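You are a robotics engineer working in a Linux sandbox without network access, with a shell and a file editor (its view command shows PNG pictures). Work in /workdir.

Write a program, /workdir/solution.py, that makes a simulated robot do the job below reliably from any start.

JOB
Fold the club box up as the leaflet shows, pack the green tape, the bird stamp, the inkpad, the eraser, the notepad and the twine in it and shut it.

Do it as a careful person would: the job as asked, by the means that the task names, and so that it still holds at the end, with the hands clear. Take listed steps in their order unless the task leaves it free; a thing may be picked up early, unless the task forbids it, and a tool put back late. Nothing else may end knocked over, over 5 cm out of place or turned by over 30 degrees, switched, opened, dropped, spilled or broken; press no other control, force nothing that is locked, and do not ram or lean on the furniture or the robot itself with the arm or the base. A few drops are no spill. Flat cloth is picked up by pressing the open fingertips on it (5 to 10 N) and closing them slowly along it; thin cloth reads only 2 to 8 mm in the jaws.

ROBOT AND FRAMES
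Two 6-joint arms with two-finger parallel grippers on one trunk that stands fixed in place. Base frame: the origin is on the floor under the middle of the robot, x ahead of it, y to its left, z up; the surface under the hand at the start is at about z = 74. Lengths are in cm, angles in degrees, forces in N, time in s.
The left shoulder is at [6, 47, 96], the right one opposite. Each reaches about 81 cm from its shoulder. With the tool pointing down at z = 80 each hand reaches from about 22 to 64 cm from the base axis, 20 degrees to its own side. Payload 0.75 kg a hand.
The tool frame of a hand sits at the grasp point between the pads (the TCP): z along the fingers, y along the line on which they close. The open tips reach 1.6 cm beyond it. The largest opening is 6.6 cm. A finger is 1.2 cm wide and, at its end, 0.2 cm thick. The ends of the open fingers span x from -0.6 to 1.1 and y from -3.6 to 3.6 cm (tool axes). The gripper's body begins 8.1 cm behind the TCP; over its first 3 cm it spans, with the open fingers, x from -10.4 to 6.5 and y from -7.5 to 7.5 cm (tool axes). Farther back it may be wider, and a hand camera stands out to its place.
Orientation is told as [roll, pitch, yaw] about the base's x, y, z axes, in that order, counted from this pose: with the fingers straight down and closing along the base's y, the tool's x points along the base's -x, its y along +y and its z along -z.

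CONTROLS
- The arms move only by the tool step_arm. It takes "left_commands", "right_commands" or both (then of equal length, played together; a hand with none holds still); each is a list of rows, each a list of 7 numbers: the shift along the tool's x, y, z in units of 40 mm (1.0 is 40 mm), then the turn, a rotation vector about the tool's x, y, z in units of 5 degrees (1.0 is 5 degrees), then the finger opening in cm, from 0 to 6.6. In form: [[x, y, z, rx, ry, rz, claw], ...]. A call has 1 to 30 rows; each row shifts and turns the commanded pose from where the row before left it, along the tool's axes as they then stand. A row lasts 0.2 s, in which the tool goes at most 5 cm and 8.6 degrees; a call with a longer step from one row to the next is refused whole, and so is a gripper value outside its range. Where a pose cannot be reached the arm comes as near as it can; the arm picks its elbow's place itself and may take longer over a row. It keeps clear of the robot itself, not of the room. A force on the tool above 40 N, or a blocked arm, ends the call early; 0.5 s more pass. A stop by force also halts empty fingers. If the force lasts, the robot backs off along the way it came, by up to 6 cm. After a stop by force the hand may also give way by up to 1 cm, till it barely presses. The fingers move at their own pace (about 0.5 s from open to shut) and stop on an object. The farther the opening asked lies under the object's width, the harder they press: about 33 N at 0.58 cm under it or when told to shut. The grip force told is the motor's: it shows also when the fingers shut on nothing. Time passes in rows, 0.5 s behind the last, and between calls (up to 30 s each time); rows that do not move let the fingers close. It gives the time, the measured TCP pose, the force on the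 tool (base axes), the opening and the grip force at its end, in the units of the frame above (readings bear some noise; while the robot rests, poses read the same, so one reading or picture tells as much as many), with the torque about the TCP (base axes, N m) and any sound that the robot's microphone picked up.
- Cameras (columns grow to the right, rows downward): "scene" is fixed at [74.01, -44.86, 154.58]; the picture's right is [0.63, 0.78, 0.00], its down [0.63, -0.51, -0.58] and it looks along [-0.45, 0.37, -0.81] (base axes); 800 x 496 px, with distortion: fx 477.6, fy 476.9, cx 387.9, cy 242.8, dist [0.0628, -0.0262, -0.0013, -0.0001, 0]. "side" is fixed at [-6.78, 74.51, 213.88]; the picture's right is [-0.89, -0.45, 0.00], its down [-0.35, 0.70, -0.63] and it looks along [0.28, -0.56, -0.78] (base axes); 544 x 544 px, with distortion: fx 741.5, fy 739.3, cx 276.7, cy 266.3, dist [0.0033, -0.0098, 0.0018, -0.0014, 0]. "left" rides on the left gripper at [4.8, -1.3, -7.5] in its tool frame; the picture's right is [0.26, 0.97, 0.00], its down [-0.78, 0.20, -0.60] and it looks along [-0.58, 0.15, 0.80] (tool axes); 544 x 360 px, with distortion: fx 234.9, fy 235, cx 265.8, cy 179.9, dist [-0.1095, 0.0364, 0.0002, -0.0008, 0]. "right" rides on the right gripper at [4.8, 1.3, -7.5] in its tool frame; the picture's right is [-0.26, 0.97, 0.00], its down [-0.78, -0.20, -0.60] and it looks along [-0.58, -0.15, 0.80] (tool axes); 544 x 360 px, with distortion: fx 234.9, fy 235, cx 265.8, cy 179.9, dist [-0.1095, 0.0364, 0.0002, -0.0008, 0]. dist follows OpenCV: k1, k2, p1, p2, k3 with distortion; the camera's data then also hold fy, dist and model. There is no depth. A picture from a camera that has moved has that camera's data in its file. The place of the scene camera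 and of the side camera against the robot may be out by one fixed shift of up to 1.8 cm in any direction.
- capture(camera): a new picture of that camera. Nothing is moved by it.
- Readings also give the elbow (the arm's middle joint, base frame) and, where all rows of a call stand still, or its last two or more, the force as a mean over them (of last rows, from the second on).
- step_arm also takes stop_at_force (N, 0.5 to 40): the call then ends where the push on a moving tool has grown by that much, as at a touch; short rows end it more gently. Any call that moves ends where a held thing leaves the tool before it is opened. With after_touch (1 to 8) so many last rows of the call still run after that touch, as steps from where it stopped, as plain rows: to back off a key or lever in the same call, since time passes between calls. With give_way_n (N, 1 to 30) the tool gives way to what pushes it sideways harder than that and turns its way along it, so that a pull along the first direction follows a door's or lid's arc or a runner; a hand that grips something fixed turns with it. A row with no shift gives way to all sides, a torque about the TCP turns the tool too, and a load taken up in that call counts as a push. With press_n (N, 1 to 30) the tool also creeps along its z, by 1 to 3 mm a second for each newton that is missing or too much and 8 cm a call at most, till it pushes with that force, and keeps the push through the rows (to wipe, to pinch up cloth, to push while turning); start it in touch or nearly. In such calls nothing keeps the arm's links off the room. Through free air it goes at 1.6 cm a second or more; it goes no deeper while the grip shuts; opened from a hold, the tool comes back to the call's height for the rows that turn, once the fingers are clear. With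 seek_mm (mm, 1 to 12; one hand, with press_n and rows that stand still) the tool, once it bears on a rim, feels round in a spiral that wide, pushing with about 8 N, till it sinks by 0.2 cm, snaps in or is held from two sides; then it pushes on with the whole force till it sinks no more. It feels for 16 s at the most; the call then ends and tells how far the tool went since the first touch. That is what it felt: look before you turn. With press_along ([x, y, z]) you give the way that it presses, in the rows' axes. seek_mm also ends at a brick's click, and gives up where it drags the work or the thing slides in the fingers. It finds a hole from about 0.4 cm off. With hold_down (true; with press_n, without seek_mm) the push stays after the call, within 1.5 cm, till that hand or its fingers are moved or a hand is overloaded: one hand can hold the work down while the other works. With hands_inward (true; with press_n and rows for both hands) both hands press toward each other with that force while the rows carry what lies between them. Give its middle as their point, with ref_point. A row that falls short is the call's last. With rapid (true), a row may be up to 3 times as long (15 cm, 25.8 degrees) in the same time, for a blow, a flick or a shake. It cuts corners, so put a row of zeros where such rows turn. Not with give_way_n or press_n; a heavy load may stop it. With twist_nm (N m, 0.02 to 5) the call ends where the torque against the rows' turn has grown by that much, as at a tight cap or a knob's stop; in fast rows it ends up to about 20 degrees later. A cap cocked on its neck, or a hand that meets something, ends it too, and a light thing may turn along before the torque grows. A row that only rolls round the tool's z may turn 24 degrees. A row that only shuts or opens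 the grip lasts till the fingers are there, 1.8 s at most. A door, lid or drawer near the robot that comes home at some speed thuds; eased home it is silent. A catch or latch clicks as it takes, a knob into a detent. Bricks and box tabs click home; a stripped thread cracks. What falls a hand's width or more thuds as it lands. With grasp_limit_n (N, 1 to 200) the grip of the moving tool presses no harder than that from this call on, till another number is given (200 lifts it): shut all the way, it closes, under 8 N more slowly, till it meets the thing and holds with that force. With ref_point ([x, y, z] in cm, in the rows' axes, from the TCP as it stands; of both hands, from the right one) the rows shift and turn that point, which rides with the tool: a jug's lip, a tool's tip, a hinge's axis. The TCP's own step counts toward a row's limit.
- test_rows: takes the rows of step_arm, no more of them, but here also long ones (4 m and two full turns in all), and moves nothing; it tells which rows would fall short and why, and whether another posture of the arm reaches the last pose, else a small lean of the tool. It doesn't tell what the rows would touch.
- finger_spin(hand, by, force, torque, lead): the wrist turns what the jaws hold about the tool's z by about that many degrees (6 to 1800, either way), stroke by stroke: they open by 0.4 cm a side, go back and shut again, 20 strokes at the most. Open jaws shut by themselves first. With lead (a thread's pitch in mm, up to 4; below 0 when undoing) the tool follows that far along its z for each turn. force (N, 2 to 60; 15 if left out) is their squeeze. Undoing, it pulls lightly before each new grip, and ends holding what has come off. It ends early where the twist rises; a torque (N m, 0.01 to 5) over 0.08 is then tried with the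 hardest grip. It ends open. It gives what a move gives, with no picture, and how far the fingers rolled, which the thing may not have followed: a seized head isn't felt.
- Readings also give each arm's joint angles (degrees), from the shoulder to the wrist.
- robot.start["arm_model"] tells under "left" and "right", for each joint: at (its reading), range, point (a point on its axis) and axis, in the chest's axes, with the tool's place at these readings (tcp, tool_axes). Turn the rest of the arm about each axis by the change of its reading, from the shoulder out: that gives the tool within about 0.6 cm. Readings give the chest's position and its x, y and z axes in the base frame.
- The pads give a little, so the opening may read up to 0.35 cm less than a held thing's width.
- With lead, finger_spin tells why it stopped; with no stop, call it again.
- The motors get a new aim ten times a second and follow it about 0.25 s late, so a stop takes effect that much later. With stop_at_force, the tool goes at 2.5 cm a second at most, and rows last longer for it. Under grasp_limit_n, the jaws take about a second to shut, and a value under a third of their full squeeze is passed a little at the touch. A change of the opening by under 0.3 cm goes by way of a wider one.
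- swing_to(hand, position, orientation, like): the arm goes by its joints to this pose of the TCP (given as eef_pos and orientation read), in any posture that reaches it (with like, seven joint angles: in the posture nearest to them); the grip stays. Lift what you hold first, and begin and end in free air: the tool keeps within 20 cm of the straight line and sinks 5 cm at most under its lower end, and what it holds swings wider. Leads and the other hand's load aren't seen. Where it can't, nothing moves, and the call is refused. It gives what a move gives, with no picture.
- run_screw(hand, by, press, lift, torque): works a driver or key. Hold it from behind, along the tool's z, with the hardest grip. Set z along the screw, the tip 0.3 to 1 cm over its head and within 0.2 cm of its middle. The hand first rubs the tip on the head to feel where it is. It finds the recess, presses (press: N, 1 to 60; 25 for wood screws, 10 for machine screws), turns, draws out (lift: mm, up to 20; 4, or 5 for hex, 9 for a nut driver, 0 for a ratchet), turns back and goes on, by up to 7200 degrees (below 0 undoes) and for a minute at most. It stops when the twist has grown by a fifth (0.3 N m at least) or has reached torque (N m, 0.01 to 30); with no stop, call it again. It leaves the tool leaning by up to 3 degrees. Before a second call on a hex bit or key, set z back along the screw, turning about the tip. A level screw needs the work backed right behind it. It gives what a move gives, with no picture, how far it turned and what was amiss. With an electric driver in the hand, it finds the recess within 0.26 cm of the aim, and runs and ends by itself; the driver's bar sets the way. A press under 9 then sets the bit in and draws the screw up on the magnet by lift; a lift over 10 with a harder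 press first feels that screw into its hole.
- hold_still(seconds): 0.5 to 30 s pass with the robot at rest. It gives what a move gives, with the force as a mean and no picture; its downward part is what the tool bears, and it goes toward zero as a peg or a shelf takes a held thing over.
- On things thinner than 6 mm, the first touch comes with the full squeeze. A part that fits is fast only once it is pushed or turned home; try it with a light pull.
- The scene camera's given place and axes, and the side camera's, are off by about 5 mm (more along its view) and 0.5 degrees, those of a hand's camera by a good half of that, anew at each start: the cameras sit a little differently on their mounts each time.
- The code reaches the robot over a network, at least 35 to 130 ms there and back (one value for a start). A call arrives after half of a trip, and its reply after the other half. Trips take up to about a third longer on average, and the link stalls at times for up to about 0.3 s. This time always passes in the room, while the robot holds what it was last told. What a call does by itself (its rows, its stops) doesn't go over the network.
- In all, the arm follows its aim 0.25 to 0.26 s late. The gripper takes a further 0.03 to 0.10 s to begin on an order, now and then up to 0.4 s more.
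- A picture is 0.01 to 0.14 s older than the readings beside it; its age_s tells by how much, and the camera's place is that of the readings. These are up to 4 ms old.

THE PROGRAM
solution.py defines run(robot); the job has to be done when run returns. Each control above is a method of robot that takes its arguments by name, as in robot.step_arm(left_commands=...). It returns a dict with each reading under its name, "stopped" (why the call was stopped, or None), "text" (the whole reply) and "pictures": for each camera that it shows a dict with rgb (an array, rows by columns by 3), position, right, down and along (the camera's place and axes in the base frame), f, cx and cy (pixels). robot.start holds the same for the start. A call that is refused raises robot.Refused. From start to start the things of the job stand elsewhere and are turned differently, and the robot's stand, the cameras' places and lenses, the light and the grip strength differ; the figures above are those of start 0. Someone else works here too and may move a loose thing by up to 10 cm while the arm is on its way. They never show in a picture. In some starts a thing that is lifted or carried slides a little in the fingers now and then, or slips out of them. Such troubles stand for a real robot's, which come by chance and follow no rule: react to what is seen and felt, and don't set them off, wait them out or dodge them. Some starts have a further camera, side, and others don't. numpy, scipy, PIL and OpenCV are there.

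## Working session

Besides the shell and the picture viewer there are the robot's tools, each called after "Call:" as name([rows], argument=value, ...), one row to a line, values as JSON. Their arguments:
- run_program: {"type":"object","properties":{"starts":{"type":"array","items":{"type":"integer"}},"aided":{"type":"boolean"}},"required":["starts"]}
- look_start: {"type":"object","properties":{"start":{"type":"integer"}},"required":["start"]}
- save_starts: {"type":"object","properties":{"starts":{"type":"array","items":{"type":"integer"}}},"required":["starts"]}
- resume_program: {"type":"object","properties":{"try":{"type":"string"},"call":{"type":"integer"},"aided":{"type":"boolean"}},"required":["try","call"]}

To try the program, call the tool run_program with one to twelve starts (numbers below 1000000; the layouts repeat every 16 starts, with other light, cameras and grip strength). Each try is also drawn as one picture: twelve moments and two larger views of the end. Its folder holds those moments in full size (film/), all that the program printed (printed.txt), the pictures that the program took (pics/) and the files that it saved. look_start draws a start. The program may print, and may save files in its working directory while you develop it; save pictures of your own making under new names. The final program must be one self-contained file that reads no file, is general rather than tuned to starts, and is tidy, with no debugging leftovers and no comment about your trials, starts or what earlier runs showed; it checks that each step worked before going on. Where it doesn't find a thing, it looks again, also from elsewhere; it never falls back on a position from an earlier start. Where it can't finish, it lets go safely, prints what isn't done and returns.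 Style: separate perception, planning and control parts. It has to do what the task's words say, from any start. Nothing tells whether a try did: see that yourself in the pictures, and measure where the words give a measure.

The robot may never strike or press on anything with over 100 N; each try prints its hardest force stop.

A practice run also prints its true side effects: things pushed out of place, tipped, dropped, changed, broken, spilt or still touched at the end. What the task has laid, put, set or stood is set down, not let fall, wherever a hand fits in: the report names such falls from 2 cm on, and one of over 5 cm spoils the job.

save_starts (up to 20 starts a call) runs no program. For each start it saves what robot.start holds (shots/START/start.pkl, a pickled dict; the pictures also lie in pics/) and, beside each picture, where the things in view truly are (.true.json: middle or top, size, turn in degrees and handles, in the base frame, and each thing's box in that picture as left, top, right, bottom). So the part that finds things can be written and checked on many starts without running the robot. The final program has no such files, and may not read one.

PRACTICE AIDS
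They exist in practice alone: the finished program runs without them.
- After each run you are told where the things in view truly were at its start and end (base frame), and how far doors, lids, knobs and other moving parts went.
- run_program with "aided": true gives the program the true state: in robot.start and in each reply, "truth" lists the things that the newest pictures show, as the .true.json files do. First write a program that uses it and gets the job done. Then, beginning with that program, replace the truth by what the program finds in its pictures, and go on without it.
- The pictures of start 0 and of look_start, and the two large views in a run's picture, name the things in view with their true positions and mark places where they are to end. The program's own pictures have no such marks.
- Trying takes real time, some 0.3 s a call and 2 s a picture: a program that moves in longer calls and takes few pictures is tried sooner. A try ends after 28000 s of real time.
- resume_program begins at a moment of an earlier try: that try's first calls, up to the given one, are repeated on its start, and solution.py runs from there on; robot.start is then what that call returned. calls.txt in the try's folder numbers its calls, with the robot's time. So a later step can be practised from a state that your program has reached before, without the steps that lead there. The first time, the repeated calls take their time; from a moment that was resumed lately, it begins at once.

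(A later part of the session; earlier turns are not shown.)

```bash
cd /workdir; wc -l lib/*.py; cat lib/fold.py
```

```text
   110 lib/card.py
    98 lib/dev.py
    50 lib/ex.py
   503 lib/fold.py
    83 lib/geo.py
   163 lib/job.py
    44 lib/kin.py
   224 lib/motion.py
   108 lib/pack.py
   272 lib/plan.py
    68 lib/rig.py
    70 lib/shape.py
   155 lib/things.py
   202 lib/vision.py
   117 lib/watch.py
   282 lib/world.py
  2549 total
from pack import *

def by_finger(point, R, opening, side):
    """The pose that puts the tip of the finger on this side of the tool's y at a point."""
    return pose(point, R) @ pose((0, -side * opening / 2, 0))


def axes(x, z):
    return np.stack([x, np.cross(z, x), z], 1)


def flat_grasp(point, heading, facing):
    """A pose that pinches the flat blank: fingers pointing along heading, tool y up (facing 1) or down."""
    along = turn(Z, heading) @ X
    return pose((*point, CARD / 2), axes(np.cross(facing * Z, along), along))


def set_angle(held):
    """The angle at which a crease comes to rest after it has been held at another."""
    return 0.635 * (held - 12)


def polar(radius, degrees):
    return vec(radius * np.cos(np.radians(degrees)), 0, radius * np.sin(np.radians(degrees)))


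def steps(first, last, size):
    return np.linspace(first, last, int(np.ceil(abs(last - first) / size)) + 1)


class Folder:
    """The hand movements that fold the box."""

    def __init__(self, world, mover, watcher, planner):
        self.world, self.mover, self.watcher, self.planner = world, mover, watcher, planner

    def on_box(self, point, R):
        return self.world.box @ pose(point, R)

    def travel(self, hand, target, grip=None, height=7.0):
        """Up, across and down to a pose."""
        start = self.mover.aimed(hand)
        if grip is not None and grip < self.mover.arms[hand].grip - 1:
            self.mover.set_grip(hand, grip)
        level = max(TABLE + height, min(start[2, 3], target[2, 3]))
        way = [pose((*T[:2, 3], max(level, T[2, 3])), T[:3, :3]) for T in (start, target)]
        self.mover.place(hand, [T for T, end in zip(way, (start, target)) if T[2, 3] > end[2, 3] + 0.2] + [target], grip)

    def rest(self, hand):
        self.mover.arms[hand].push = None
        start = self.mover.aimed(hand)
        if start[2, 3] < TABLE + 8:
            self.mover.move(hand, pose((*start[:2, 3], TABLE + 8), start[:3, :3]), free=True)
        self.mover.swing({hand: Watcher.REST[hand]}, OPEN)

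    def rest_both(self):
        away = [hand for hand in HANDS if gap(self.mover.aimed(hand), Watcher.REST[hand])[0] > 2]
        for hand in sorted(away, key=lambda hand: -self.mover.aimed(hand)[2, 3]):
            self.rest(hand)

    def let_all_go(self):
        """Free the fingers from whatever they hold or press on."""
        for hand, arm in self.mover.arms.items():
            arm.push, arm.aim = None, arm.q.copy()
            self.mover.set_grip(hand, min(OPEN, arm.width + 1.5), grasp_limit_n=200)
        for hand in HANDS:
            if self.mover.aimed(hand)[2, 3] < TABLE + 12:
                self.mover.move(hand, self.mover.aimed(hand) @ pose((0, 0, -5)), free=True)
        self.world.put(on_table(*self.world.box[:2, 3], yaw_of(self.world.box)))
        self.world.loosen(1.5, 6.0)

    def pin(self, hand, point, R, force=16.0, height=7.0, level=CARD):
        """Hold the card down on the table with the fingertips."""
        lowest = apply(pose(R=R), hand_points(SHUT))[:, 2].min()
        at = self.on_box((*point, level - lowest), R)
        self.travel(hand, pose(0.8 * Z) @ at, SHUT, height)
        self.mover.move(hand, at, speed=3)
        self.mover.press(hand, -force * Z)

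    def slide(self, target):
        """Slide the flat blank to a pose, pressing on it with one hand, or with both where it is to turn."""
        world, mover = self.world, self.mover
        change = wrap(yaw_of(target) - yaw_of(world.box))
        if abs(change) > 3.5 and gap(world.box @ pose(BALANCE), target @ pose(BALANCE))[0] < 6:
            grips = {hand: (point, inward(hand, 20)) for hand, point in self.planner.turning_points(target).items()}
        else:
            hand = "right" if world.box[1, 3] < 0 else "left"
            bearing = self.planner.bearing(hand, apply(world.box, BALANCE)[:2])
            grips, target = {hand: (BALANCE, aim(15, bearing, bearing))}, target @ about(BALANCE, Z, -change)
        mover.swing({hand: pose(apply(world.box, point) + 9 * Z, R) for hand, (point, R) in grips.items()})
        start = world.box
        self.watcher.look(cameras=grips)
        if gap(start, world.box)[0] > 2:
            return
        start = world.box
        for hand, (point, R) in grips.items():
            self.pin(hand, point[:2], start[:3, :3].T @ R, 9.0)
        beyond = target @ about(BALANCE, Z, 5.0 * np.sign(change) * (len(grips) - 1))
        distance, angle = gap(start, beyond)
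        shares = np.linspace(0, 1, int(max(distance / 1.2, angle / 4)) + 2)[1:]
        boxes = [blend(start @ pose(BALANCE), beyond @ pose(BALANCE), t) @ pose(-BALANCE) for t in shares]
        held = {hand: apply(inverse(start), mover.aimed(hand)[:3, 3]) for hand in grips}
        mover.follow({hand: mover.joint_path(hand, [pose(apply(box, held[hand]), R) for box in boxes]) for hand, (_, R) in grips.items()})
        MARK(self, hand, "slid")
        world.put(target)
        world.loosen(1.0, 5.0)
        for hand in grips:
            mover.arms[hand].push = None
        mover.follow({hand: mover.joint_path(hand, mover.line(hand, [pose(9 * Z) @ mover.tip(hand)])) for hand in grips}, None, True)
        self.watcher.look(cameras=(*HANDS, "scene"))

    def pinch_up(self, hand, name, along, width, lean=0.0, squeeze=11.0, force=22.0, tilt=16.0):
        """Start a flat flap: one fingertip holds its parent down while the other lifts its edge."""
        mover, arm = self.mover, self.mover.arms[hand]
        crease = self.world.frames()[PANELS[name][0]] @ crease_frame(name) @ pose((0, along, 0))
        inner = -1 if crease[:3, 0] @ vec(-0.3, 1, 0) > 0 else 1

        def at(degrees, opening, x, lift=0.0):
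            R = turn(-Y, degrees) @ turn(X, -toward * lean) @ turn(Z, 90 * inner) @ TOOL_DOWN
            return crease @ by_finger((x, 0, CARD / 2 + lift + 0.4 * np.sin(np.radians(lean))), R, opening, inner)
        toward = np.sign(crease[:3, 1] @ (self.world.kinematics[hand].shoulder - crease[:3, 3]))
        x, roll = width + 0.35 - OPEN, -2.2
        self.travel(hand, at(roll, OPEN, x, 0.8), OPEN)
        for _ in range(3):
            mover.move(hand, at(roll, OPEN, x), speed=3)
            mover.press(hand, -force * Z)
            MARK(self, hand, "pressed")
            before = mover.tip(hand)
            mover.follow({hand: [arm.aim] * 5}, {hand: SHUT}, grasp_limit_n=squeeze)
            MARK(self, hand, "squeezed")
            if arm.width > 5.2:
                break
            roll += 2.2 if crease[:3, 0] @ (mover.tip(hand) - before)[:3, 3] > 0 else -2.2
            arm.push = None
            mover.move(hand, at(roll, OPEN, x, 1.5), free=True)
            mover.set_grip(hand, OPEN)
            mover.place(hand, at(roll, OPEN, x, 0.8))
        else:
            raise Trouble(f"the edge of a flap was not caught by the {hand} hand")
        opening, level = arm.width, roll + 2.2
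        x = apply(inverse(crease) @ mover.tip(hand), (0, inner * opening / 2, 0))[0]
        mover.move(hand, [at(level + a, opening - 0.15 * (a / 17) ** 2, x) for a in steps(0, tilt, 2.4)], spin=12)
        mover.wait(1.5)
        MARK(self, hand, "lifted")
        arm.push = None
        mover.move(hand, at(level + tilt, arm.width, x, 0.5))
        mover.move(hand, at(0, OPEN, x, 5), OPEN, free=True, grasp_limit_n=200)
        self.world.expect(name, 9, 4)
        self.watcher.look(name, cameras=(hand,))

    def pushed(self, hand, name, sides=(1, -1)):
        """The angle to which the fingers now push a panel, by the arm's readings."""
        arm = self.mover.arms[hand]
        T = inverse(self.world.frames()[PANELS[name][0]]) @ self.mover.tip(hand)
        return max(pushed_angle(name, apply(T, finger_points(arm.width, side)), 100) for side in sides)

    def sweep_way(self, hand, name, along, width, skew=0.0, lean=42.0, opening=4.0):
        """The poses in which a fingertip lies behind a flap, by the flap's angle.

        With a skew, the finger comes in from the flap's end, which then lies at along."""
        crease = self.world.frames()[PANELS[name][0]] @ crease_frame(name) @ pose((0, along, 0))
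        outward = turn(Z, skew) @ X
        R = crease[:3, :3] @ turn(Z, skew + 180) @ aim(lean, 0, 90 * SIDE[hand])

        def at(degrees, out=0.0, lift=0.0):
            inset = np.sin(np.radians(skew)) * np.interp(degrees, (5, 40), (1.3, 1.5))
            radius = width - (np.interp(degrees, (30, 90), (1.4, 1.0)) if skew else np.interp(degrees, (3, 30), (0.55, 0.8)))
            point = polar(radius, degrees) - inset * Y + out * outward + lift * Z
            point[2] += np.interp(degrees, (120, 170), (0, 0.3))
            return by_finger(apply(crease, point), R, opening, SIDE[hand])
        return at

    def slip_under(self, hand, at, out=1.25, opening=4.0):
        self.travel(hand, at(2, out + 0.45, 0.7), opening, 6)
        self.mover.move(hand, [at(2, out), at(2.4, 0.1)], speed=3)
        MARK(self, hand, "under")

    def sweep(self, hand, name, at, goal, first=2):
        """Fold a flap right over with the finger that lies under it, and hold it there."""
        mover = self.mover
        mover.move(hand, [at(a) for a in steps(first, goal, 9)[1:]], speed=4)
        more = np.clip(goal - self.pushed(hand, name), 0, 6)
        MARK(self, hand, "over", self.pushed(hand, name))
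        mover.move(hand, at(goal + more), speed=3)
        mover.wait(5)
        MARK(self, hand, "held", self.pushed(hand, name))
        mover.move(hand, [at(a) for a in steps(goal, 0.5 * goal, 12)[1:]] + [at(0.4 * goal, 2.0, 2.5)], speed=6)
        self.world.expect(name, set_angle(goal), 6)

    def fold_side(self, hand, goal):
        name = "side" + TAG[hand]
        if self.world.angles[name] < 5.5:
            self.pinch_up(hand, name, 0, 4.53)
        if self.world.angles[name] > 4:
            self.travel(hand, self.on_box((0, SIDE[hand] * 17, 7), inward(hand, 42)))
            self.pin(OTHER[hand], (0, -2.2 * SIDE[hand]), inward(OTHER[hand], 28))
            way = self.sweep_way(hand, name, 0, 4.53)
            self.slip_under(hand, way)
            self.sweep(hand, name, way, goal)
            for ear in ("front ear", "back ear"):
                self.world.expect(ear + TAG[hand], -15, 7)

    def fold_ear(self, hand, end, goal, radius=3.5, height=2.3):
        """Pinch an ear from above, turn it right in about its crease, hold it and bring it back to square."""
        mover, s, other = self.mover, SIDE[hand], OTHER[hand]
        name, side = ("front ear" if end < 0 else "back ear") + TAG[hand], "side" + TAG[hand]
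        first, leaning = self.world.angles[name], self.world.angles[side]
        grasp = pose((end * (EAR_X + radius), s * (HALF_Y + height), CARD / 2), axes(-end * X, -s * Y))

        def at(degrees):
            upright = np.interp(degrees, (first, first + 30), (leaning, np.clip(leaning, 87, 90)))
            return self.on_panel(name, grasp, **{name: degrees, side: upright})
        if end < 0:
            self.pin(other, (13.3, -5 * s), aim(32, 70 * s, 40 * s), 10)
        else:
            self.pin(other, (-9.5, -5 * s), inward(other, 25), 10)
        self.pinch(hand, at(first))
        mover.move(hand, [at(a) for a in steps(first, goal, 7.5)[1:]])
        mover.wait(5)
        MARK(self, hand, "held")
        mover.move(hand, [at(a) for a in steps(goal, 0.6 * goal, 7.5)[1:]])
        self.let_go(hand)
        self.world.expect(name, set_angle(goal), 6)

    def play(self, hand, keys, speed, **options):
        """Move through poses, each with its finger opening."""
        poses, openings, last = [], [], (self.mover.aimed(hand), self.mover.arms[hand].grip)
        for target, opening in keys:
            distance, angle = gap(last[0], target)
            count = int(np.ceil(max(distance / speed, angle / 35, abs(opening - last[1]) / 6, 0.01) / 0.2))
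            for t in np.arange(1, count + 1) / count:
                poses.append(blend(last[0], target, t))
                openings.append(last[1] + t * (opening - last[1]))
            last = target, opening
        self.mover.follow({hand: self.mover.joint_path(hand, poses)}, {hand: openings}, **options)

    def pinch(self, hand, grasp, opening=3.0, back=3.5, height=9.0):
        self.travel(hand, grasp @ pose((0, 0, -back)), opening, height)
        self.mover.place(hand, grasp, speed=6)
        self.mover.set_grip(hand, SHUT)
        MARK(self, hand, "pinched")
        self.check_hold(hand)

    def check_hold(self, hand):
        if self.mover.arms[hand].width < CARD / 2:
            raise Trouble(f"the {hand} hand holds no card")

    def let_go(self, hand, opening=2.0, back=5.0):
        self.mover.set_grip(hand, opening)
        self.mover.move(hand, self.mover.aimed(hand) @ pose((0, 0, -back)), free=True)

    def on_panel(self, name, grasp, box=None, **angles):
        """Where a pose, given in the flat blank, is carried by its panel."""
        return self.world.frames_at(self.world.box if box is None else box, {**self.world.angles, **angles})[name] @ grasp

    def raise_front(self, tip=33.0):
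        """Tip the box up by a back ear, pinch the inner wall at its end, turn the front wall up and start its top."""
        mover, box = self.mover, self.world.box
        ear = flat_grasp((EAR_X + 3.4, HALF_Y + 2.2), -113, 1)
        wall = flat_grasp((-13.5, 7.4), -95, -1)
        boxes = [box @ about(vec(0, -HALF_Y - 0.2, 0), X, a) for a in steps(0, tip, 6)]

        def fold(*keys):
            for first, last in zip(keys, keys[1:]):
                count = int(abs(sum(last) - sum(first)) / 6) + 2
                way = [dict(zip(("front", "top", "inner"), key)) for key in np.linspace(first, last, count)[1:]]
                mover.move("left", [self.on_panel("inner", wall, **angles) for angles in way])
                for name, angle in way[-1].items():
                    self.world.expect(name, angle, 7)
                MARK(self, "left", *last)
                for hand in HANDS:
                    self.check_hold(hand)
        self.pinch("right", self.on_panel("back ear+", ear))
        mover.move("right", [self.on_panel("back ear+", ear, b) for b in boxes], spin=20)
        self.world.put(boxes[-1])
        MARK(self, "right", "tipped")
        self.pinch("left", self.on_panel("inner", wall), 5.0, 4.5)
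        fold([self.world.angles[name] for name in ("front", "top", "inner")], (45, 10, 10), (96, 12, 8), (96, 35, 3), (92, 62, 0))
        mover.wait(5)
        MARK(self, "left", "held")
        fold((92, 62, 0), (52, 30, 0))
        self.let_go("left", 3.0, 6.0)
        MARK(self, "left", "out")
        mover.move("right", [self.on_panel("back ear+", ear, b) for b in boxes[::-1]], spin=20)
        self.world.put(box)
        self.let_go("right")
        MARK(self, "right", "down")

    def roll_over(self, along=-5.0, lean=14):
        """Push the inner wall over the front ears and down, then press the double wall shut between the jaws."""
        mover, first = self.mover, [self.world.angles[name] for name in ("front", "top", "inner")]

        def by(side, point, opening, tilt):
            R = turn(-Y, tilt) @ inward("right", lean, 90)
            return self.world.box @ by_finger(point + 0.47 * np.sin(np.radians(lean)) * Z, R, opening, side), opening

        def at(front, top, inner, off=0.0):
            heading = front + top + inner
            radius = np.interp(heading, (200, 245), (3.3, 3.9))
            frame = panel_frames(np.eye(4), {"front": front, "top": top, "inner": inner})["inner"]
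            point = apply(frame, (-HALF_X - WALL - WALL_TOP - radius, along, -off)) - 0.3 * max(0, np.sin(np.radians(heading))) * X
            opening = np.interp(heading, (120, 165), (0, 1)) * max(0, point[0] + np.interp(heading, (245, 259), (6.6, 6.2)))
            return by(-1, point, opening, np.interp(heading, (100, 160), (7, 0)))
        keys = [(66, 42, 4, 0.3), (80, 58, 8), (82, 68, 10), (84, 78, 12), (85, 83, 18), (86, 88, 25), (86.5, 90, 32),
                (87, 92, 40), (88, 94, 52), (89, 94, 62)]
        if sum(first) < 125:
            way = [at(*first, 1.8), at(*first, 0.6)] + [at(*key) for key in keys if sum(key) > sum(first)]
        else:
            behind = -HALF_X - 1.0 - WALL * np.cos(np.radians(first[0]))
            way = [by(1, vec(x, along, z), opening, 20) for x, z, opening in ((behind, 8, 6.4), (behind, 2.8, 6.4), (-6.1, 3.6, 6.4), (-6.1, 3.6, 4.6))]
            way += [at(*key) for key in keys[5:]]
        self.pin("left", (8.5, 1.0), inward("left", 30), 18)
        self.travel("right", *way[0], 12)
        for index, key in enumerate(way[1:], 1):
            self.play("right", [key], 3.2)
            MARK(self, "right", "roll", index)
            if np.linalg.norm(mover.arms["right"].force) > 26:
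                self.play("right", way[index - 1::-1], 6)
                raise Trouble("the inner wall caught on an ear")
        for key in (keys[-1], (89, 90, 80)):
            mover.insist("right", *at(*key), force=16)
            MARK(self, "right", "low")
        self.rest("left")
        mover.set_grip("right", SHUT)
        mover.wait(1)
        MARK(self, "right", "shut")
        for name, angle in (("front", 89), ("top", 73), ("inner", 107)):
            self.world.expect(name, angle, 3)
        self.watcher.look(cameras=("left", "scene"), shift=0.9)

    def latch(self):
        """With the right hand round the double wall, press on its top till the tabs click into the floor."""
        mover, R = self.mover, inward("left", 32, -25)
        mover.set_grip("right", 1.0)
        self.travel("left", self.on_box((-5.25, 6, 5.8), R), SHUT, 10)
        mover.move("left", self.on_box((-5.25, 6, 4.95), R), speed=2)
        for force in (10, 17, 24, 31):
            if mover.clicks < 2 and np.linalg.norm(mover.arms["left"].force) < 30:
                mover.press("left", -force * Z)
                MARK(self, "left", "press", force)
        mover.set_grip("right", 2.5)
        self.rest("left")
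        mover.move("right", mover.aimed("right") @ pose((0, 0, -7)), free=True)
        if mover.clicks >= 2:
            self.world.lock({"front": 90, "top": 81, "inner": 99, "side+": 89, "side-": 89, "front ear+": 90, "front ear-": 90})

    def tray_grasp(self, hand, tipped):
        """A pinch on the hand's own side wall, with the tray tipped back about the back wall's crease."""
        point = apply(about(vec(HALF_X, 0, CARD / 2), Y, tipped), (0.3, SIDE[hand] * (HALF_Y + 0.05), 3.6))
        return self.on_box(point, turn(Y, 0.58 * tipped - 10) @ TOOL_DOWN) @ pose((0, 0, 0.7))

    def tip_tray(self, hand, first, last):
        self.mover.move(hand, [self.tray_grasp(hand, a) for a in steps(first, last, 6)[1:]], speed=5)
        MARK(self, hand, "tipped", last)
        self.check_hold(hand)

    def carry_tray(self, target):
        """Take the box by its right wall, set it on its floor and slide it to a pose. The hand keeps hold."""
        tipped = self.world.angles["back"] if self.world.lying == "back" else 0
        self.pinch("right", self.tray_grasp("right", tipped))
        if tipped:
            self.tip_tray("right", tipped, -4)
            self.world.lying = "floor"
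            self.world.expect("back", tipped, 8)
        self.world.put(target)
        self.mover.move("right", self.tray_grasp("right", 0), speed=6, spin=15)
        self.world.loosen(0.4, 3.0)
        MARK(self, "right", "carried")
        self.check_hold("right")

    def shift_tray(self, target):
        self.carry_tray(target)
        self.let_go("right")

    def fold_back(self, goal):
        """Fold the back wall square to the floor, by standing the tray on it."""
        self.carry_tray(self.planner.tip_pose)
        self.watcher.look(cameras=(*HANDS, "scene"))
        self.pin("left", (18.2, 3.0), aim(33, -94, 0), 22, 7.0 if self.world.angles["back"] < 8 else 13.0)
        self.world.lying = "back"
        self.world.expect("back", 40, 10)
        self.tip_tray("right", 0, 50)
        self.tip_tray("right", 50, goal)
        self.mover.wait(5)
        self.tip_tray("right", goal, 44)
        self.let_go("right", 3.0)

    def lift_lid(self, way):
        """Lift the lid by tipping the tray, and put a finger under its flap."""
        grasp, box = self.tray_grasp("left", self.world.angles["back"]), self.world.box

        def lifted(degrees):
            return about(apply(box, (HALF_X, 0, 0)), box[:3, 1], -degrees) @ grasp
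        self.travel("right", way(2, 3.0, 6), 4.0)
        self.pinch("left", grasp, height=13)
        self.mover.move("left", [lifted(6), lifted(12)], speed=4, spin=15)
        MARK(self, "left", "lifted")
        self.check_hold("left")
        self.slip_under("right", way, 2.4)
        self.mover.move("left", [lifted(6), lifted(1)], speed=4, spin=15)
        self.let_go("left", 3.0)
        self.world.expect("flap", 14, 6)

    def fold_flap(self, goal):
        """Pin the lid and fold its flap over, in two goes with a look between them."""
        def way():
            return self.sweep_way("right", "flap", -7.5, 3.7, -70)
        raised = self.world.angles["flap"] > 20
        if raised:
            self.slip_under("right", way(), 2.4)
        else:
            self.lift_lid(way())
        self.pin("left", (14.2, -0.7), aim(32, -75, 0), 26, 13)
        MARK(self, "left", "pinned")
        self.watcher.look("flap", cameras=(*HANDS, "scene"))
        if not raised:
            self.mover.move("right", [way()(a) for a in (*steps(14, 62, 9)[1:], *steps(62, 8, 14)[1:])], speed=4)
            MARK(self, "right", "started")
            self.world.expect("flap", 26, 8)
            self.watcher.look("flap", cameras=(*HANDS, "scene"))
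        self.sweep("right", "flap", way(), goal, 8)

    def fold_wing(self, hand, goal):
        name, along = "wing" + TAG[hand], -SIDE[hand] * 16.3
        if self.world.angles[name] < 6.5:
            self.pinch_up(hand, name, along, 3.76, 16)
        if self.world.angles[name] > 4:
            self.travel(hand, self.on_box((16, SIDE[hand] * 17, 7), inward(hand, 42)))
            self.pin(OTHER[hand], (14.5, -SIDE[hand] * 3.5), inward(OTHER[hand], 25))
            way = self.sweep_way(hand, name, along, 3.76)
            self.slip_under(hand, way)
            self.sweep(hand, name, way, goal)

    def on_lid(self, total, slant, opening=SHUT, flap=None, off=0.0):
        """The right hand's pose and opening with its rear fingertip on the lid, which has turned so far in all.

        The jaws' line slants against the lid. With a flap angle, the front finger folds the flap so far."""
        behind = np.interp(total, (70, 130), (3.2, 3.8))
        if flap is not None:
            opening = behind * np.sin(np.radians(flap)) / np.sin(np.radians(flap - slant))
        lid = panel_frames(np.eye(4), {"back": min(total, 90), "lid": max(total - 90, 0)})["lid"]
        R = turn(Y, 180 - total - slant) @ inward("right", np.interp(total, (45, 130, 143, 152), (50, 32, 30, 16)), 90)
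        point = (HALF_X + WALL + LID + CARD / 2 - behind, np.interp(total, (70, 130), (-6.5, -1.5)), 0)
        local = by_finger(point, lid[:3, :3].T @ R, opening, -1)
        fingers = apply(local, np.vstack([finger_points(opening, side) for side in ((1, -1) if opening < 1 else (-1,))]))
        local[2, 3] -= fingers[inside(OUTLINES["lid"], fingers), 2].max() + off
        return self.world.box @ lid @ local, opening

    def push_lid(self, *keys):
        self.play("right", [self.on_lid(*key) for key in keys], 4)
        self.world.expect("back", min(keys[-1][0], 90), 3)
        self.world.expect("lid", max(keys[-1][0] - 90, 0), 4)
        MARK(self, "right", *keys[-1])

    def bring_lid_over(self):
        """Hold the box by its front wall, push the lid over from behind and take its flap between the jaws."""
        mover = self.mover
        way = [(total, 180 - total - np.interp(total, (45, 90, 135), (14, 26, 48))) for total in steps(min(self.world.angles["back"], 60), 136, 8)]
        self.pinch("left", self.on_box((-5.33, 7.3, 3.5), inward("left", 40, -90)), 2.6, 3.5)
        mover.press("left", -8 * Z)
        self.travel("right", pose(4 * Z) @ self.on_lid(*way[0], off=1.5)[0], SHUT, 15)
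        mover.place("right", self.on_lid(*way[0], off=1.0)[0], speed=6)
        self.push_lid(*way)
        self.push_lid((137, -8, 3.0), (138, -8, 6.0), (140, 14, 6.0), (142, 35, 6.0))
        self.push_lid((144, 36, None, 85))
        mover.arms["left"].push = None
        self.let_go("left", 1.8, 6)
        self.world.expect("flap", 88, 8)
        self.watcher.look(cameras=("left", "scene"))

    def tuck_flap(self, bend):
        """Bend the flap and lower the lid till the flap is behind the front wall. Returns whether it went in."""
        self.push_lid((146, 36, None, bend - 6))
        self.push_lid((151, 36, None, bend))
        self.push_lid((157, 36, None, bend + 2))
        self.push_lid((162, 31, None, bend + 2))
        self.push_lid((166, 22, None, bend + 1))
        self.push_lid((170, 2, 4.2))
        self.world.expect("flap", 85, 15)
        self.watcher.look("flap", cameras=(*HANDS, "scene"), shift=0.15, yaw=0.7)
        return self.world.angles["flap"] > 75

    def close_lid(self):
        mover = self.mover
        self.bring_lid_over()
        self.pin("left", (-5.55, 5.5), aim(52, -65, 0), 20, 0, 4.72)
        MARK(self, "left", "pinned")
        for bend in (104, 114, 122):
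            if self.tuck_flap(bend):
                break
            self.push_lid((160, -4, 4.2), (146, -8, 4.2), (140, -8, 6.0), (140, 14, 6.0), (142, 35, 6.0))
        else:
            raise Trouble("the flap did not go in")
        mover.arms["left"].push = None
        mover.move("left", pose(1.0 * Z) @ mover.aimed("left") @ pose((0, 0, -6)), free=True)
        self.push_lid((176, -2, 3.2))
        self.push_lid((181, 0, 3.2))
        mover.press("right", -8 * Z)
        MARK(self, "right", "pressed")
        mover.wait(12)
        mover.arms["right"].push = None
        mover.move("right", pose(8 * Z) @ mover.aimed("right"), speed=6, free=True)
        self.world.expect("flap", 90, 4)
```

```bash
cd /workdir; cat lib/job.py; cat lib/motion.py
```

```text
from fold import *

# ---------------------------------------------------------------------------------------------
# The job
# ---------------------------------------------------------------------------------------------


class Job:
    """The leaflet's steps in their order, each checked in pictures and tried again if need be."""

    def __init__(self, robot):
        self.world = World(robot.start)
        self.mover = Mover(robot, self.world, robot.start)
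        self.watcher = Watcher(self.world, self.mover, robot.start)
        self.planner = self.packer = self.folder = None

    def steps(self):
        return [("finding the box and the things", self.survey),
                ("laying the blank out", self.lay_out),
                ("folding the sides", self.fold_sides),
                ("folding the ears", self.fold_ears),
                ("raising the front wall", self.raise_front),
                ("rolling the front wall over", self.roll_over),
                ("folding the back wall", self.fold_back),
                ("folding the lid's flap", self.fold_flap),
                ("folding the lid's wings", self.fold_wings),
                ("setting the box on its floor", self.set_down),
                ("packing the things", self.pack),
                ("shutting the lid", self.shut)]

    def angle(self, name):
        return self.world.angles[name]

    def is_at(self, goal, distance=1.0, angle=3.0):
        apart = gap(self.world.box, goal)
        return apart[0] < distance and apart[1] < angle

    def repeat(self, action, done, creases=(), tries=3):
        """Do something till the pictures show that it is done. Both functions are told how often it was tried."""
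        for attempt in range(tries):
            if done(attempt):
                return
            try:
                action(attempt)
            except Trouble as trouble:
                print(trouble)
                MARK(self, "trouble", trouble)
                self.folder.let_all_go()
            self.folder.rest_both()
            self.watcher.look(*creases)
        if not done(tries):
            raise Trouble(f"it did not come out right in {tries} tries")

    def survey(self):
        self.planner = Planner(self.world, self.watcher.things, self.watcher.survey())
        self.packer = Packer(self.world, self.mover, self.watcher, self.planner)
        self.folder = Folder(self.world, self.mover, self.watcher, self.planner)
        self.folder.rest_both()

    def bring_to_place(self, distance, angle):
        for attempt in range(7):
            if self.planner.in_the_way():
                self.packer.clear_the_way()
            if self.is_at(self.planner.fold_pose, distance + 0.15 * attempt, angle + attempt):
                return
            if self.angle("side-") < 60:
                self.folder.slide(self.planner.box_way()[0])
            else:
                self.folder.shift_tray(self.planner.fold_pose)
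                self.folder.rest_both()
                self.watcher.look()
        raise Trouble("the box could not be slid to where it is folded")

    def lay_out(self):
        self.bring_to_place(1.0, 4.0)
        self.watcher.calibrate()
        self.folder.rest_both()

    def fold_sides(self):
        for hand in ("right", "left"):
            names = [part + TAG[hand] for part in ("side", "front ear", "back ear")]

            def fold(attempt):
                self.bring_to_place(1.6, 7)
                self.folder.fold_side(hand, 148 + 4 * (self.angle(names[0]) > 60))
            self.repeat(fold, lambda tried: self.angle(names[0]) > 85 - 3 * min(tried, 3), names, 4)

    def fold_ears(self):
        for hand, end in (("left", -1), ("right", -1), ("right", 1), ("left", 1)):
            name = ("front ear" if end < 0 else "back ear") + TAG[hand]

            def fold(attempt):
                self.bring_to_place(1.6, 7)
                self.folder.fold_ear(hand, end, 149 + 3 * (self.angle(name) > 60))
            self.repeat(fold, lambda tried: self.angle(name) > 80 - 2 * tried, [name])

    def raise_front(self):
        def fold(attempt):
            self.bring_to_place(1.6, 7)
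            self.folder.raise_front()
        self.repeat(fold, lambda tried: self.angle("front") > 30 and self.angle("top") + self.angle("inner") > 22, ["front", "top"])

    def roll_over(self):
        def roll(attempt):
            self.bring_to_place(2.5, 9)
            self.folder.roll_over()
            self.folder.latch()
        self.repeat(roll, lambda tried: self.world.locked or (tried > 1 and self.angle("front") > 84), ["inner"], 4)

    def fold_back(self):
        self.packer.clear_the_way()
        self.repeat(lambda attempt: self.folder.fold_back(98), lambda tried: self.angle("back") > 35 and self.world.lying == "back", ["back"])

    def fold_flap(self):
        self.repeat(lambda attempt: self.folder.fold_flap(min(115 + 5 * attempt, 125)),
                    lambda tried: self.angle("flap") > 58 - 3 * tried, ["flap"], 4)

    def fold_wings(self):
        for hand in ("right", "left"):
            name = "wing" + TAG[hand]
            self.repeat(lambda attempt: self.folder.fold_wing(hand, 151 + 4 * (self.angle(name) > 60)),
                        lambda tried: self.angle(name) > 83 - 2 * tried, [name], 4)

    def set_tray(self, goal):
        self.repeat(lambda attempt: self.folder.shift_tray(goal), lambda tried: self.world.lying == "floor" and self.is_at(goal, 2.5, 10), ["back"])

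    def set_down(self):
        self.set_tray(self.planner.pack_pose)

    def pack(self):
        for thing in self.watcher.things:
            def pack(attempt):
                nearer = 3.5 * SIDE[self.planner.side_of(thing)] * Y if attempt > 2 else 0 * Y
                self.set_tray(pose(nearer) @ self.planner.pack_pose)
                self.packer.pack(thing)
            self.repeat(pack, lambda tried: self.planner.is_packed(thing, 0.15 * max(0, tried - 1)), (), 7)
            thing.stow(self.world.box)

    def shut(self):
        def close(attempt):
            self.set_down()
            self.folder.close_lid()
        self.repeat(close, lambda tried: self.angle("back") + self.angle("lid") > 172, ["lid"], 3)

    def give_up(self):
        try:
            if self.folder:
                self.folder.let_all_go()
                self.folder.rest_both()
        except Trouble as trouble:
            print(trouble)


def run(robot):
    job = Job(robot)
    steps = job.steps()
    for index, (_, step) in enumerate(steps):
        try:
            step()
        except Trouble as trouble:
            print(f"Stopped, as {trouble}. Not done: {', '.join(name for name, _ in steps[index:])}.")
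            return job.give_up()
    print("The box is folded, packed and shut.")
import re
from plan import *

# ---------------------------------------------------------------------------------------------
# Control
# ---------------------------------------------------------------------------------------------


class Arm:
    """One arm's command, and how far each of its soft joints trails that command."""
    FRICTION = vec(0.18, 1.15, 0.55, 0.15, 0.35, 0.3)
    SAG = vec(-0.03, -0.5, 0.05, 0.3, -0.2, -0.1)
    STIFFNESS = vec(270, 530, 480, 140, 160, 30)      # N cm per degree
    push = load = None

    def __init__(self, hand, kinematics, reading):
        self.hand, self.kinematics = hand, kinematics
        self.grip = reading[hand + "_gripper_width"]
        self.lag = np.stack([self.SAG, self.FRICTION], 1)
        self.lag_covariance = np.array([np.diag([0.3, 0.25 * f]) ** 2 for f in self.FRICTION])
        self.read(reading)
        self.aim = self.q.copy()
        self.sense = np.zeros(6)
        self.command = self.q + self.SAG * [0, 0.6, 0, 0, 0, 0]

    def read(self, reading):
        rough = np.array(reading[self.hand + "_joint angles"])[Kinematics.MOVING]
        exact = self.kinematics.solve(tool_pose(reading, self.hand), rough)
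        self.q = rough if exact is None or np.abs(exact - rough).max() > 0.6 else exact
        self.width = reading[self.hand + "_gripper_width"]
        self.force = vec(*reading[self.hand + "_force"])

    def relax(self):
        """Note that the robot has made the measured pose its command, as it does after a stop."""
        self.command, self.aim, self.sense, self.push, self.load = self.q.copy(), self.q.copy(), np.zeros(6), None, None

    def learn(self, before, settled):
        """Update the joints' sag and friction from a move through free air."""
        travel = np.abs(self.q - before)
        for i in range(6):
            self.lag_covariance[i, 0, 0] += (0.004 * travel.sum() * (0.2, 1, 1, 1.5, 1.5, 1)[i]) ** 2 + 0.01 ** 2
            if settled[i]:
                h, P = vec(1, self.sense[i]), self.lag_covariance[i]
                gain = P @ h / (h @ P @ h + 0.04 ** 2)
                self.lag[i] += gain * (self.command[i] - self.q[i] - h @ self.lag[i])
                self.lag_covariance[i] = P - np.outer(gain, h @ P)
        self.lag[:, 1] = np.clip(self.lag[:, 1], 0.4 * self.FRICTION, 1.8 * self.FRICTION)

    def commands(self, aims):
        """Joint commands that make the soft joints follow these aims, and the run since each reversal."""
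        commands, sense, run = [], self.sense.copy(), np.zeros(6)
        last = self.aim + (0 if self.load is None else self.load)
        for aim in aims:
            self.load = np.zeros(6)
            if self.push is not None:
                self.load = np.degrees(self.kinematics.jacobian(aim)[1][:3]).T @ self.push / self.STIFFNESS
            aim = aim + self.load
            step = aim - last
            new = np.where(np.abs(step) > 0.015, np.sign(step), sense)
            if not commands and np.abs((new - sense) * self.lag[:, 1]).max() > 0.2:
                commands.append(last + self.lag[:, 0] + 0.85 * new * self.lag[:, 1])
            run = np.where(new == sense, run, 0) + np.abs(step)
            sense, last = new, aim
            commands.append(aim + self.lag[:, 0] + sense * self.lag[:, 1])
        return commands, sense, run


class Mover:
    """Moves the fingertips along true poses, through step_arm."""
    ROW_SHIFT, ROW_TURN = 4.9, 8.4
    carrying, clicks = False, 0

    def __init__(self, robot, world, reading):
        self.robot, self.world = robot, world
        self.arms = {h: Arm(h, world.kinematics[h], reading) for h in HANDS}

    def tip(self, hand):
        return self.world.tip(hand, self.arms[hand].q)

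    def aimed(self, hand):
        return self.world.tip(hand, self.arms[hand].aim)

    def joint_path(self, hand, poses):
        q, path = self.arms[hand].aim, []
        for target in poses:
            q = self.world.joints_for(hand, target, q)
            if q is None:
                raise Trouble(f"the {hand} hand cannot reach {np.round(target[:3, 3], 1)}")
            path.append(q)
        return path

    def line(self, hand, targets, speed=15.0, spin=38.0):
        """Poses along straight lines through the targets, one for each row (speed in cm/s, spin in deg/s)."""
        poses, last = [], self.aimed(hand)
        for target in targets:
            distance, angle = gap(last, target)
            count = max(1, int(np.ceil(max(distance / speed, angle / spin) / 0.2 - 1e-6)))
            poses += [blend(last, target, (i + 1) / count) for i in range(count)]
            last = target
        return poses

    def follow(self, paths, grips=None, free=False, **options):
        """Play joint paths, given for one hand or both, together."""
        grips = grips or {}
        plans = {}
        for hand, path in paths.items():
            arm = self.arms[hand]
            commands, sense, run = arm.commands(path)
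            plans[hand] = (commands, sense, run, arm.q.copy())
        length = max(len(plan[0]) for plan in plans.values())
        tracks = {h: [self.arms[h].command] + plan[0] + [plan[0][-1]] * (length - len(plan[0])) for h, plan in plans.items()}
        openings = {}
        for hand in paths:
            given = list(np.atleast_1d(grips.get(hand, self.arms[hand].grip)))
            lead = len(plans[hand][0]) - len(paths[hand]) if len(given) > 1 else 0
            openings[hand] = (given[:1] * lead + given + given[-1:] * length)[:length]
        self._play(tracks, openings, options)
        for hand, (commands, sense, run, before) in plans.items():
            arm = self.arms[hand]
            arm.command, arm.aim, arm.sense, arm.grip = commands[-1], paths[hand][-1], sense, openings[hand][-1]
            if free:
                arm.learn(before, (run > 0.1) & (np.abs(arm.q - before) > 0.08))
                arm.aim = arm.q.copy()

    def _rows(self, tracks, openings):
        """The rows for step_arm, and for each the step of the tracks that it belongs to."""
        poses = {h: [self.arms[h].kinematics.forward(q)[0] for q in track] for h, track in tracks.items()}
        rows, owners = {h: [] for h in tracks}, []
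        for i in range(len(next(iter(openings.values())))):
            gaps = np.array([gap(p[i], p[i + 1]) for p in poses.values()])
            parts = max(1, int(np.ceil((gaps / [self.ROW_SHIFT, self.ROW_TURN]).max())))
            owners += [i] * parts
            for hand, p in poses.items():
                for k in range(parts):
                    step = inverse(blend(p[i], p[i + 1], k / parts)) @ blend(p[i], p[i + 1], (k + 1) / parts)
                    rows[hand].append([*map(float, step[:3, 3] / 4), *map(float, to_rotvec(step[:3, :3]) / 5),
                                       float(np.clip(openings[hand][i], SHUT, OPEN))])
        return rows, owners

    def _play(self, tracks, openings, options, retries=6):
        """Send the rows. Card that merely slips from between open jaws does not end the move."""
        rows, owners = self._rows(tracks, openings)
        for first in range(0, len(owners), 30):
            try:
                reply = self.robot.step_arm(**{h + "_commands": r[first:first + 30] for h, r in rows.items()}, **options)
                self._take(reply)
                why = reply["stopped"] or next((key for key in reply if "out of reach" in key), None)
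            except self.robot.Refused as refusal:
                why = str(refusal)
            if not why:
                continue
            if "left the tool" not in why or not retries or self.carrying:
                for hand, arm in self.arms.items():
                    arm.relax()
                    arm.grip = openings[hand][owners[first]] if hand in tracks else arm.grip
                raise Trouble(why)
            row = re.search(r"row (\d+)", why)
            step = owners[min(len(owners) - 1, first + (int(row.group(1)) - 1 if row else 0))]
            count = owners[-1] + 1 - step
            rest = {h: [arm.q] + (tracks[h][-count:] if h in tracks else [arm.command] * count) for h, arm in self.arms.items()}
            grips = {h: openings[h][-count:] if h in tracks else [arm.grip] * count for h, arm in self.arms.items()}
            return self._play(rest, grips, {}, retries - 1)

    def move(self, hand, targets, grip=None, speed=15.0, spin=38.0, free=False, **options):
        targets = [targets] if np.ndim(targets) == 2 else targets
        path = self.joint_path(hand, self.line(hand, targets, speed, spin))
        self.follow({hand: path}, None if grip is None else {hand: grip}, free, **options)

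    def swing(self, targets, grip=None):
        """Move one hand or both through free air, along straight lines in joint space."""
        paths = {}
        for hand, target in targets.items():
            start = self.arms[hand].aim
            end = self.world.joints_for(hand, target, POSTURE[hand])
            if end is None:
                raise Trouble(f"the {hand} hand cannot reach {np.round(target[:3, 3], 1)}")
            distance, angle = gap(self.aimed(hand), target)
            count = int(max(distance / 3.5, angle / 7.5, np.abs(end - start).max() / 12)) + 2
            paths[hand] = list(np.linspace(start, end, count)[1:])
        self.follow(paths, None if grip is None else dict.fromkeys(paths, grip), True)

    def place(self, hand, targets, grip=None, speed=15.0, within=0.1):
        """Move through free air and correct till the fingertips are there."""
        self.move(hand, targets, grip, speed, free=True)
        target = targets if np.ndim(targets) == 2 else targets[-1]
        for _ in range(2):
            if gap(self.tip(hand), target)[0] > within:
                self.move(hand, target, free=True)

    def insist(self, hand, target, grip=None, within=0.15, force=22.0, speed=3.0):
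        """Move against card, and aim beyond the pose by what the soft joints fall short."""
        beyond = target.copy()
        for _ in range(4):
            self.move(hand, beyond, grip, speed)
            short = target[:3, 3] - self.tip(hand)[:3, 3]
            if np.linalg.norm(short) < within or np.linalg.norm(self.arms[hand].force) > force:
                break
            beyond[:3, 3] += short * min(1.0, 0.5 / np.linalg.norm(short))

    def press(self, hand, force):
        """Push with this force from now on, through the give of the joints."""
        self.arms[hand].push = force
        self.follow({hand: [self.arms[hand].aim]})

    def wait(self, seconds):
        self._take(self.robot.hold_still(seconds=seconds))

    def _listen(self, reply):
        self.clicks += str(reply.get("heard")).count("click")

    def _take(self, reading):
        self._listen(reading)
        for arm in self.arms.values():
            arm.read(reading)

    def set_grip(self, hand, opening, **options):
        self.follow({hand: [self.arms[hand].aim] * 2}, {hand: opening}, **options)

    def picture(self, camera):
        reply = self.robot.capture(camera=camera)
        self._listen(reply)
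        picture = Picture(camera, reply["pictures"][camera])
        self.world.attach(picture, self.arms[camera].q if camera in HANDS else None)
        return picture
```

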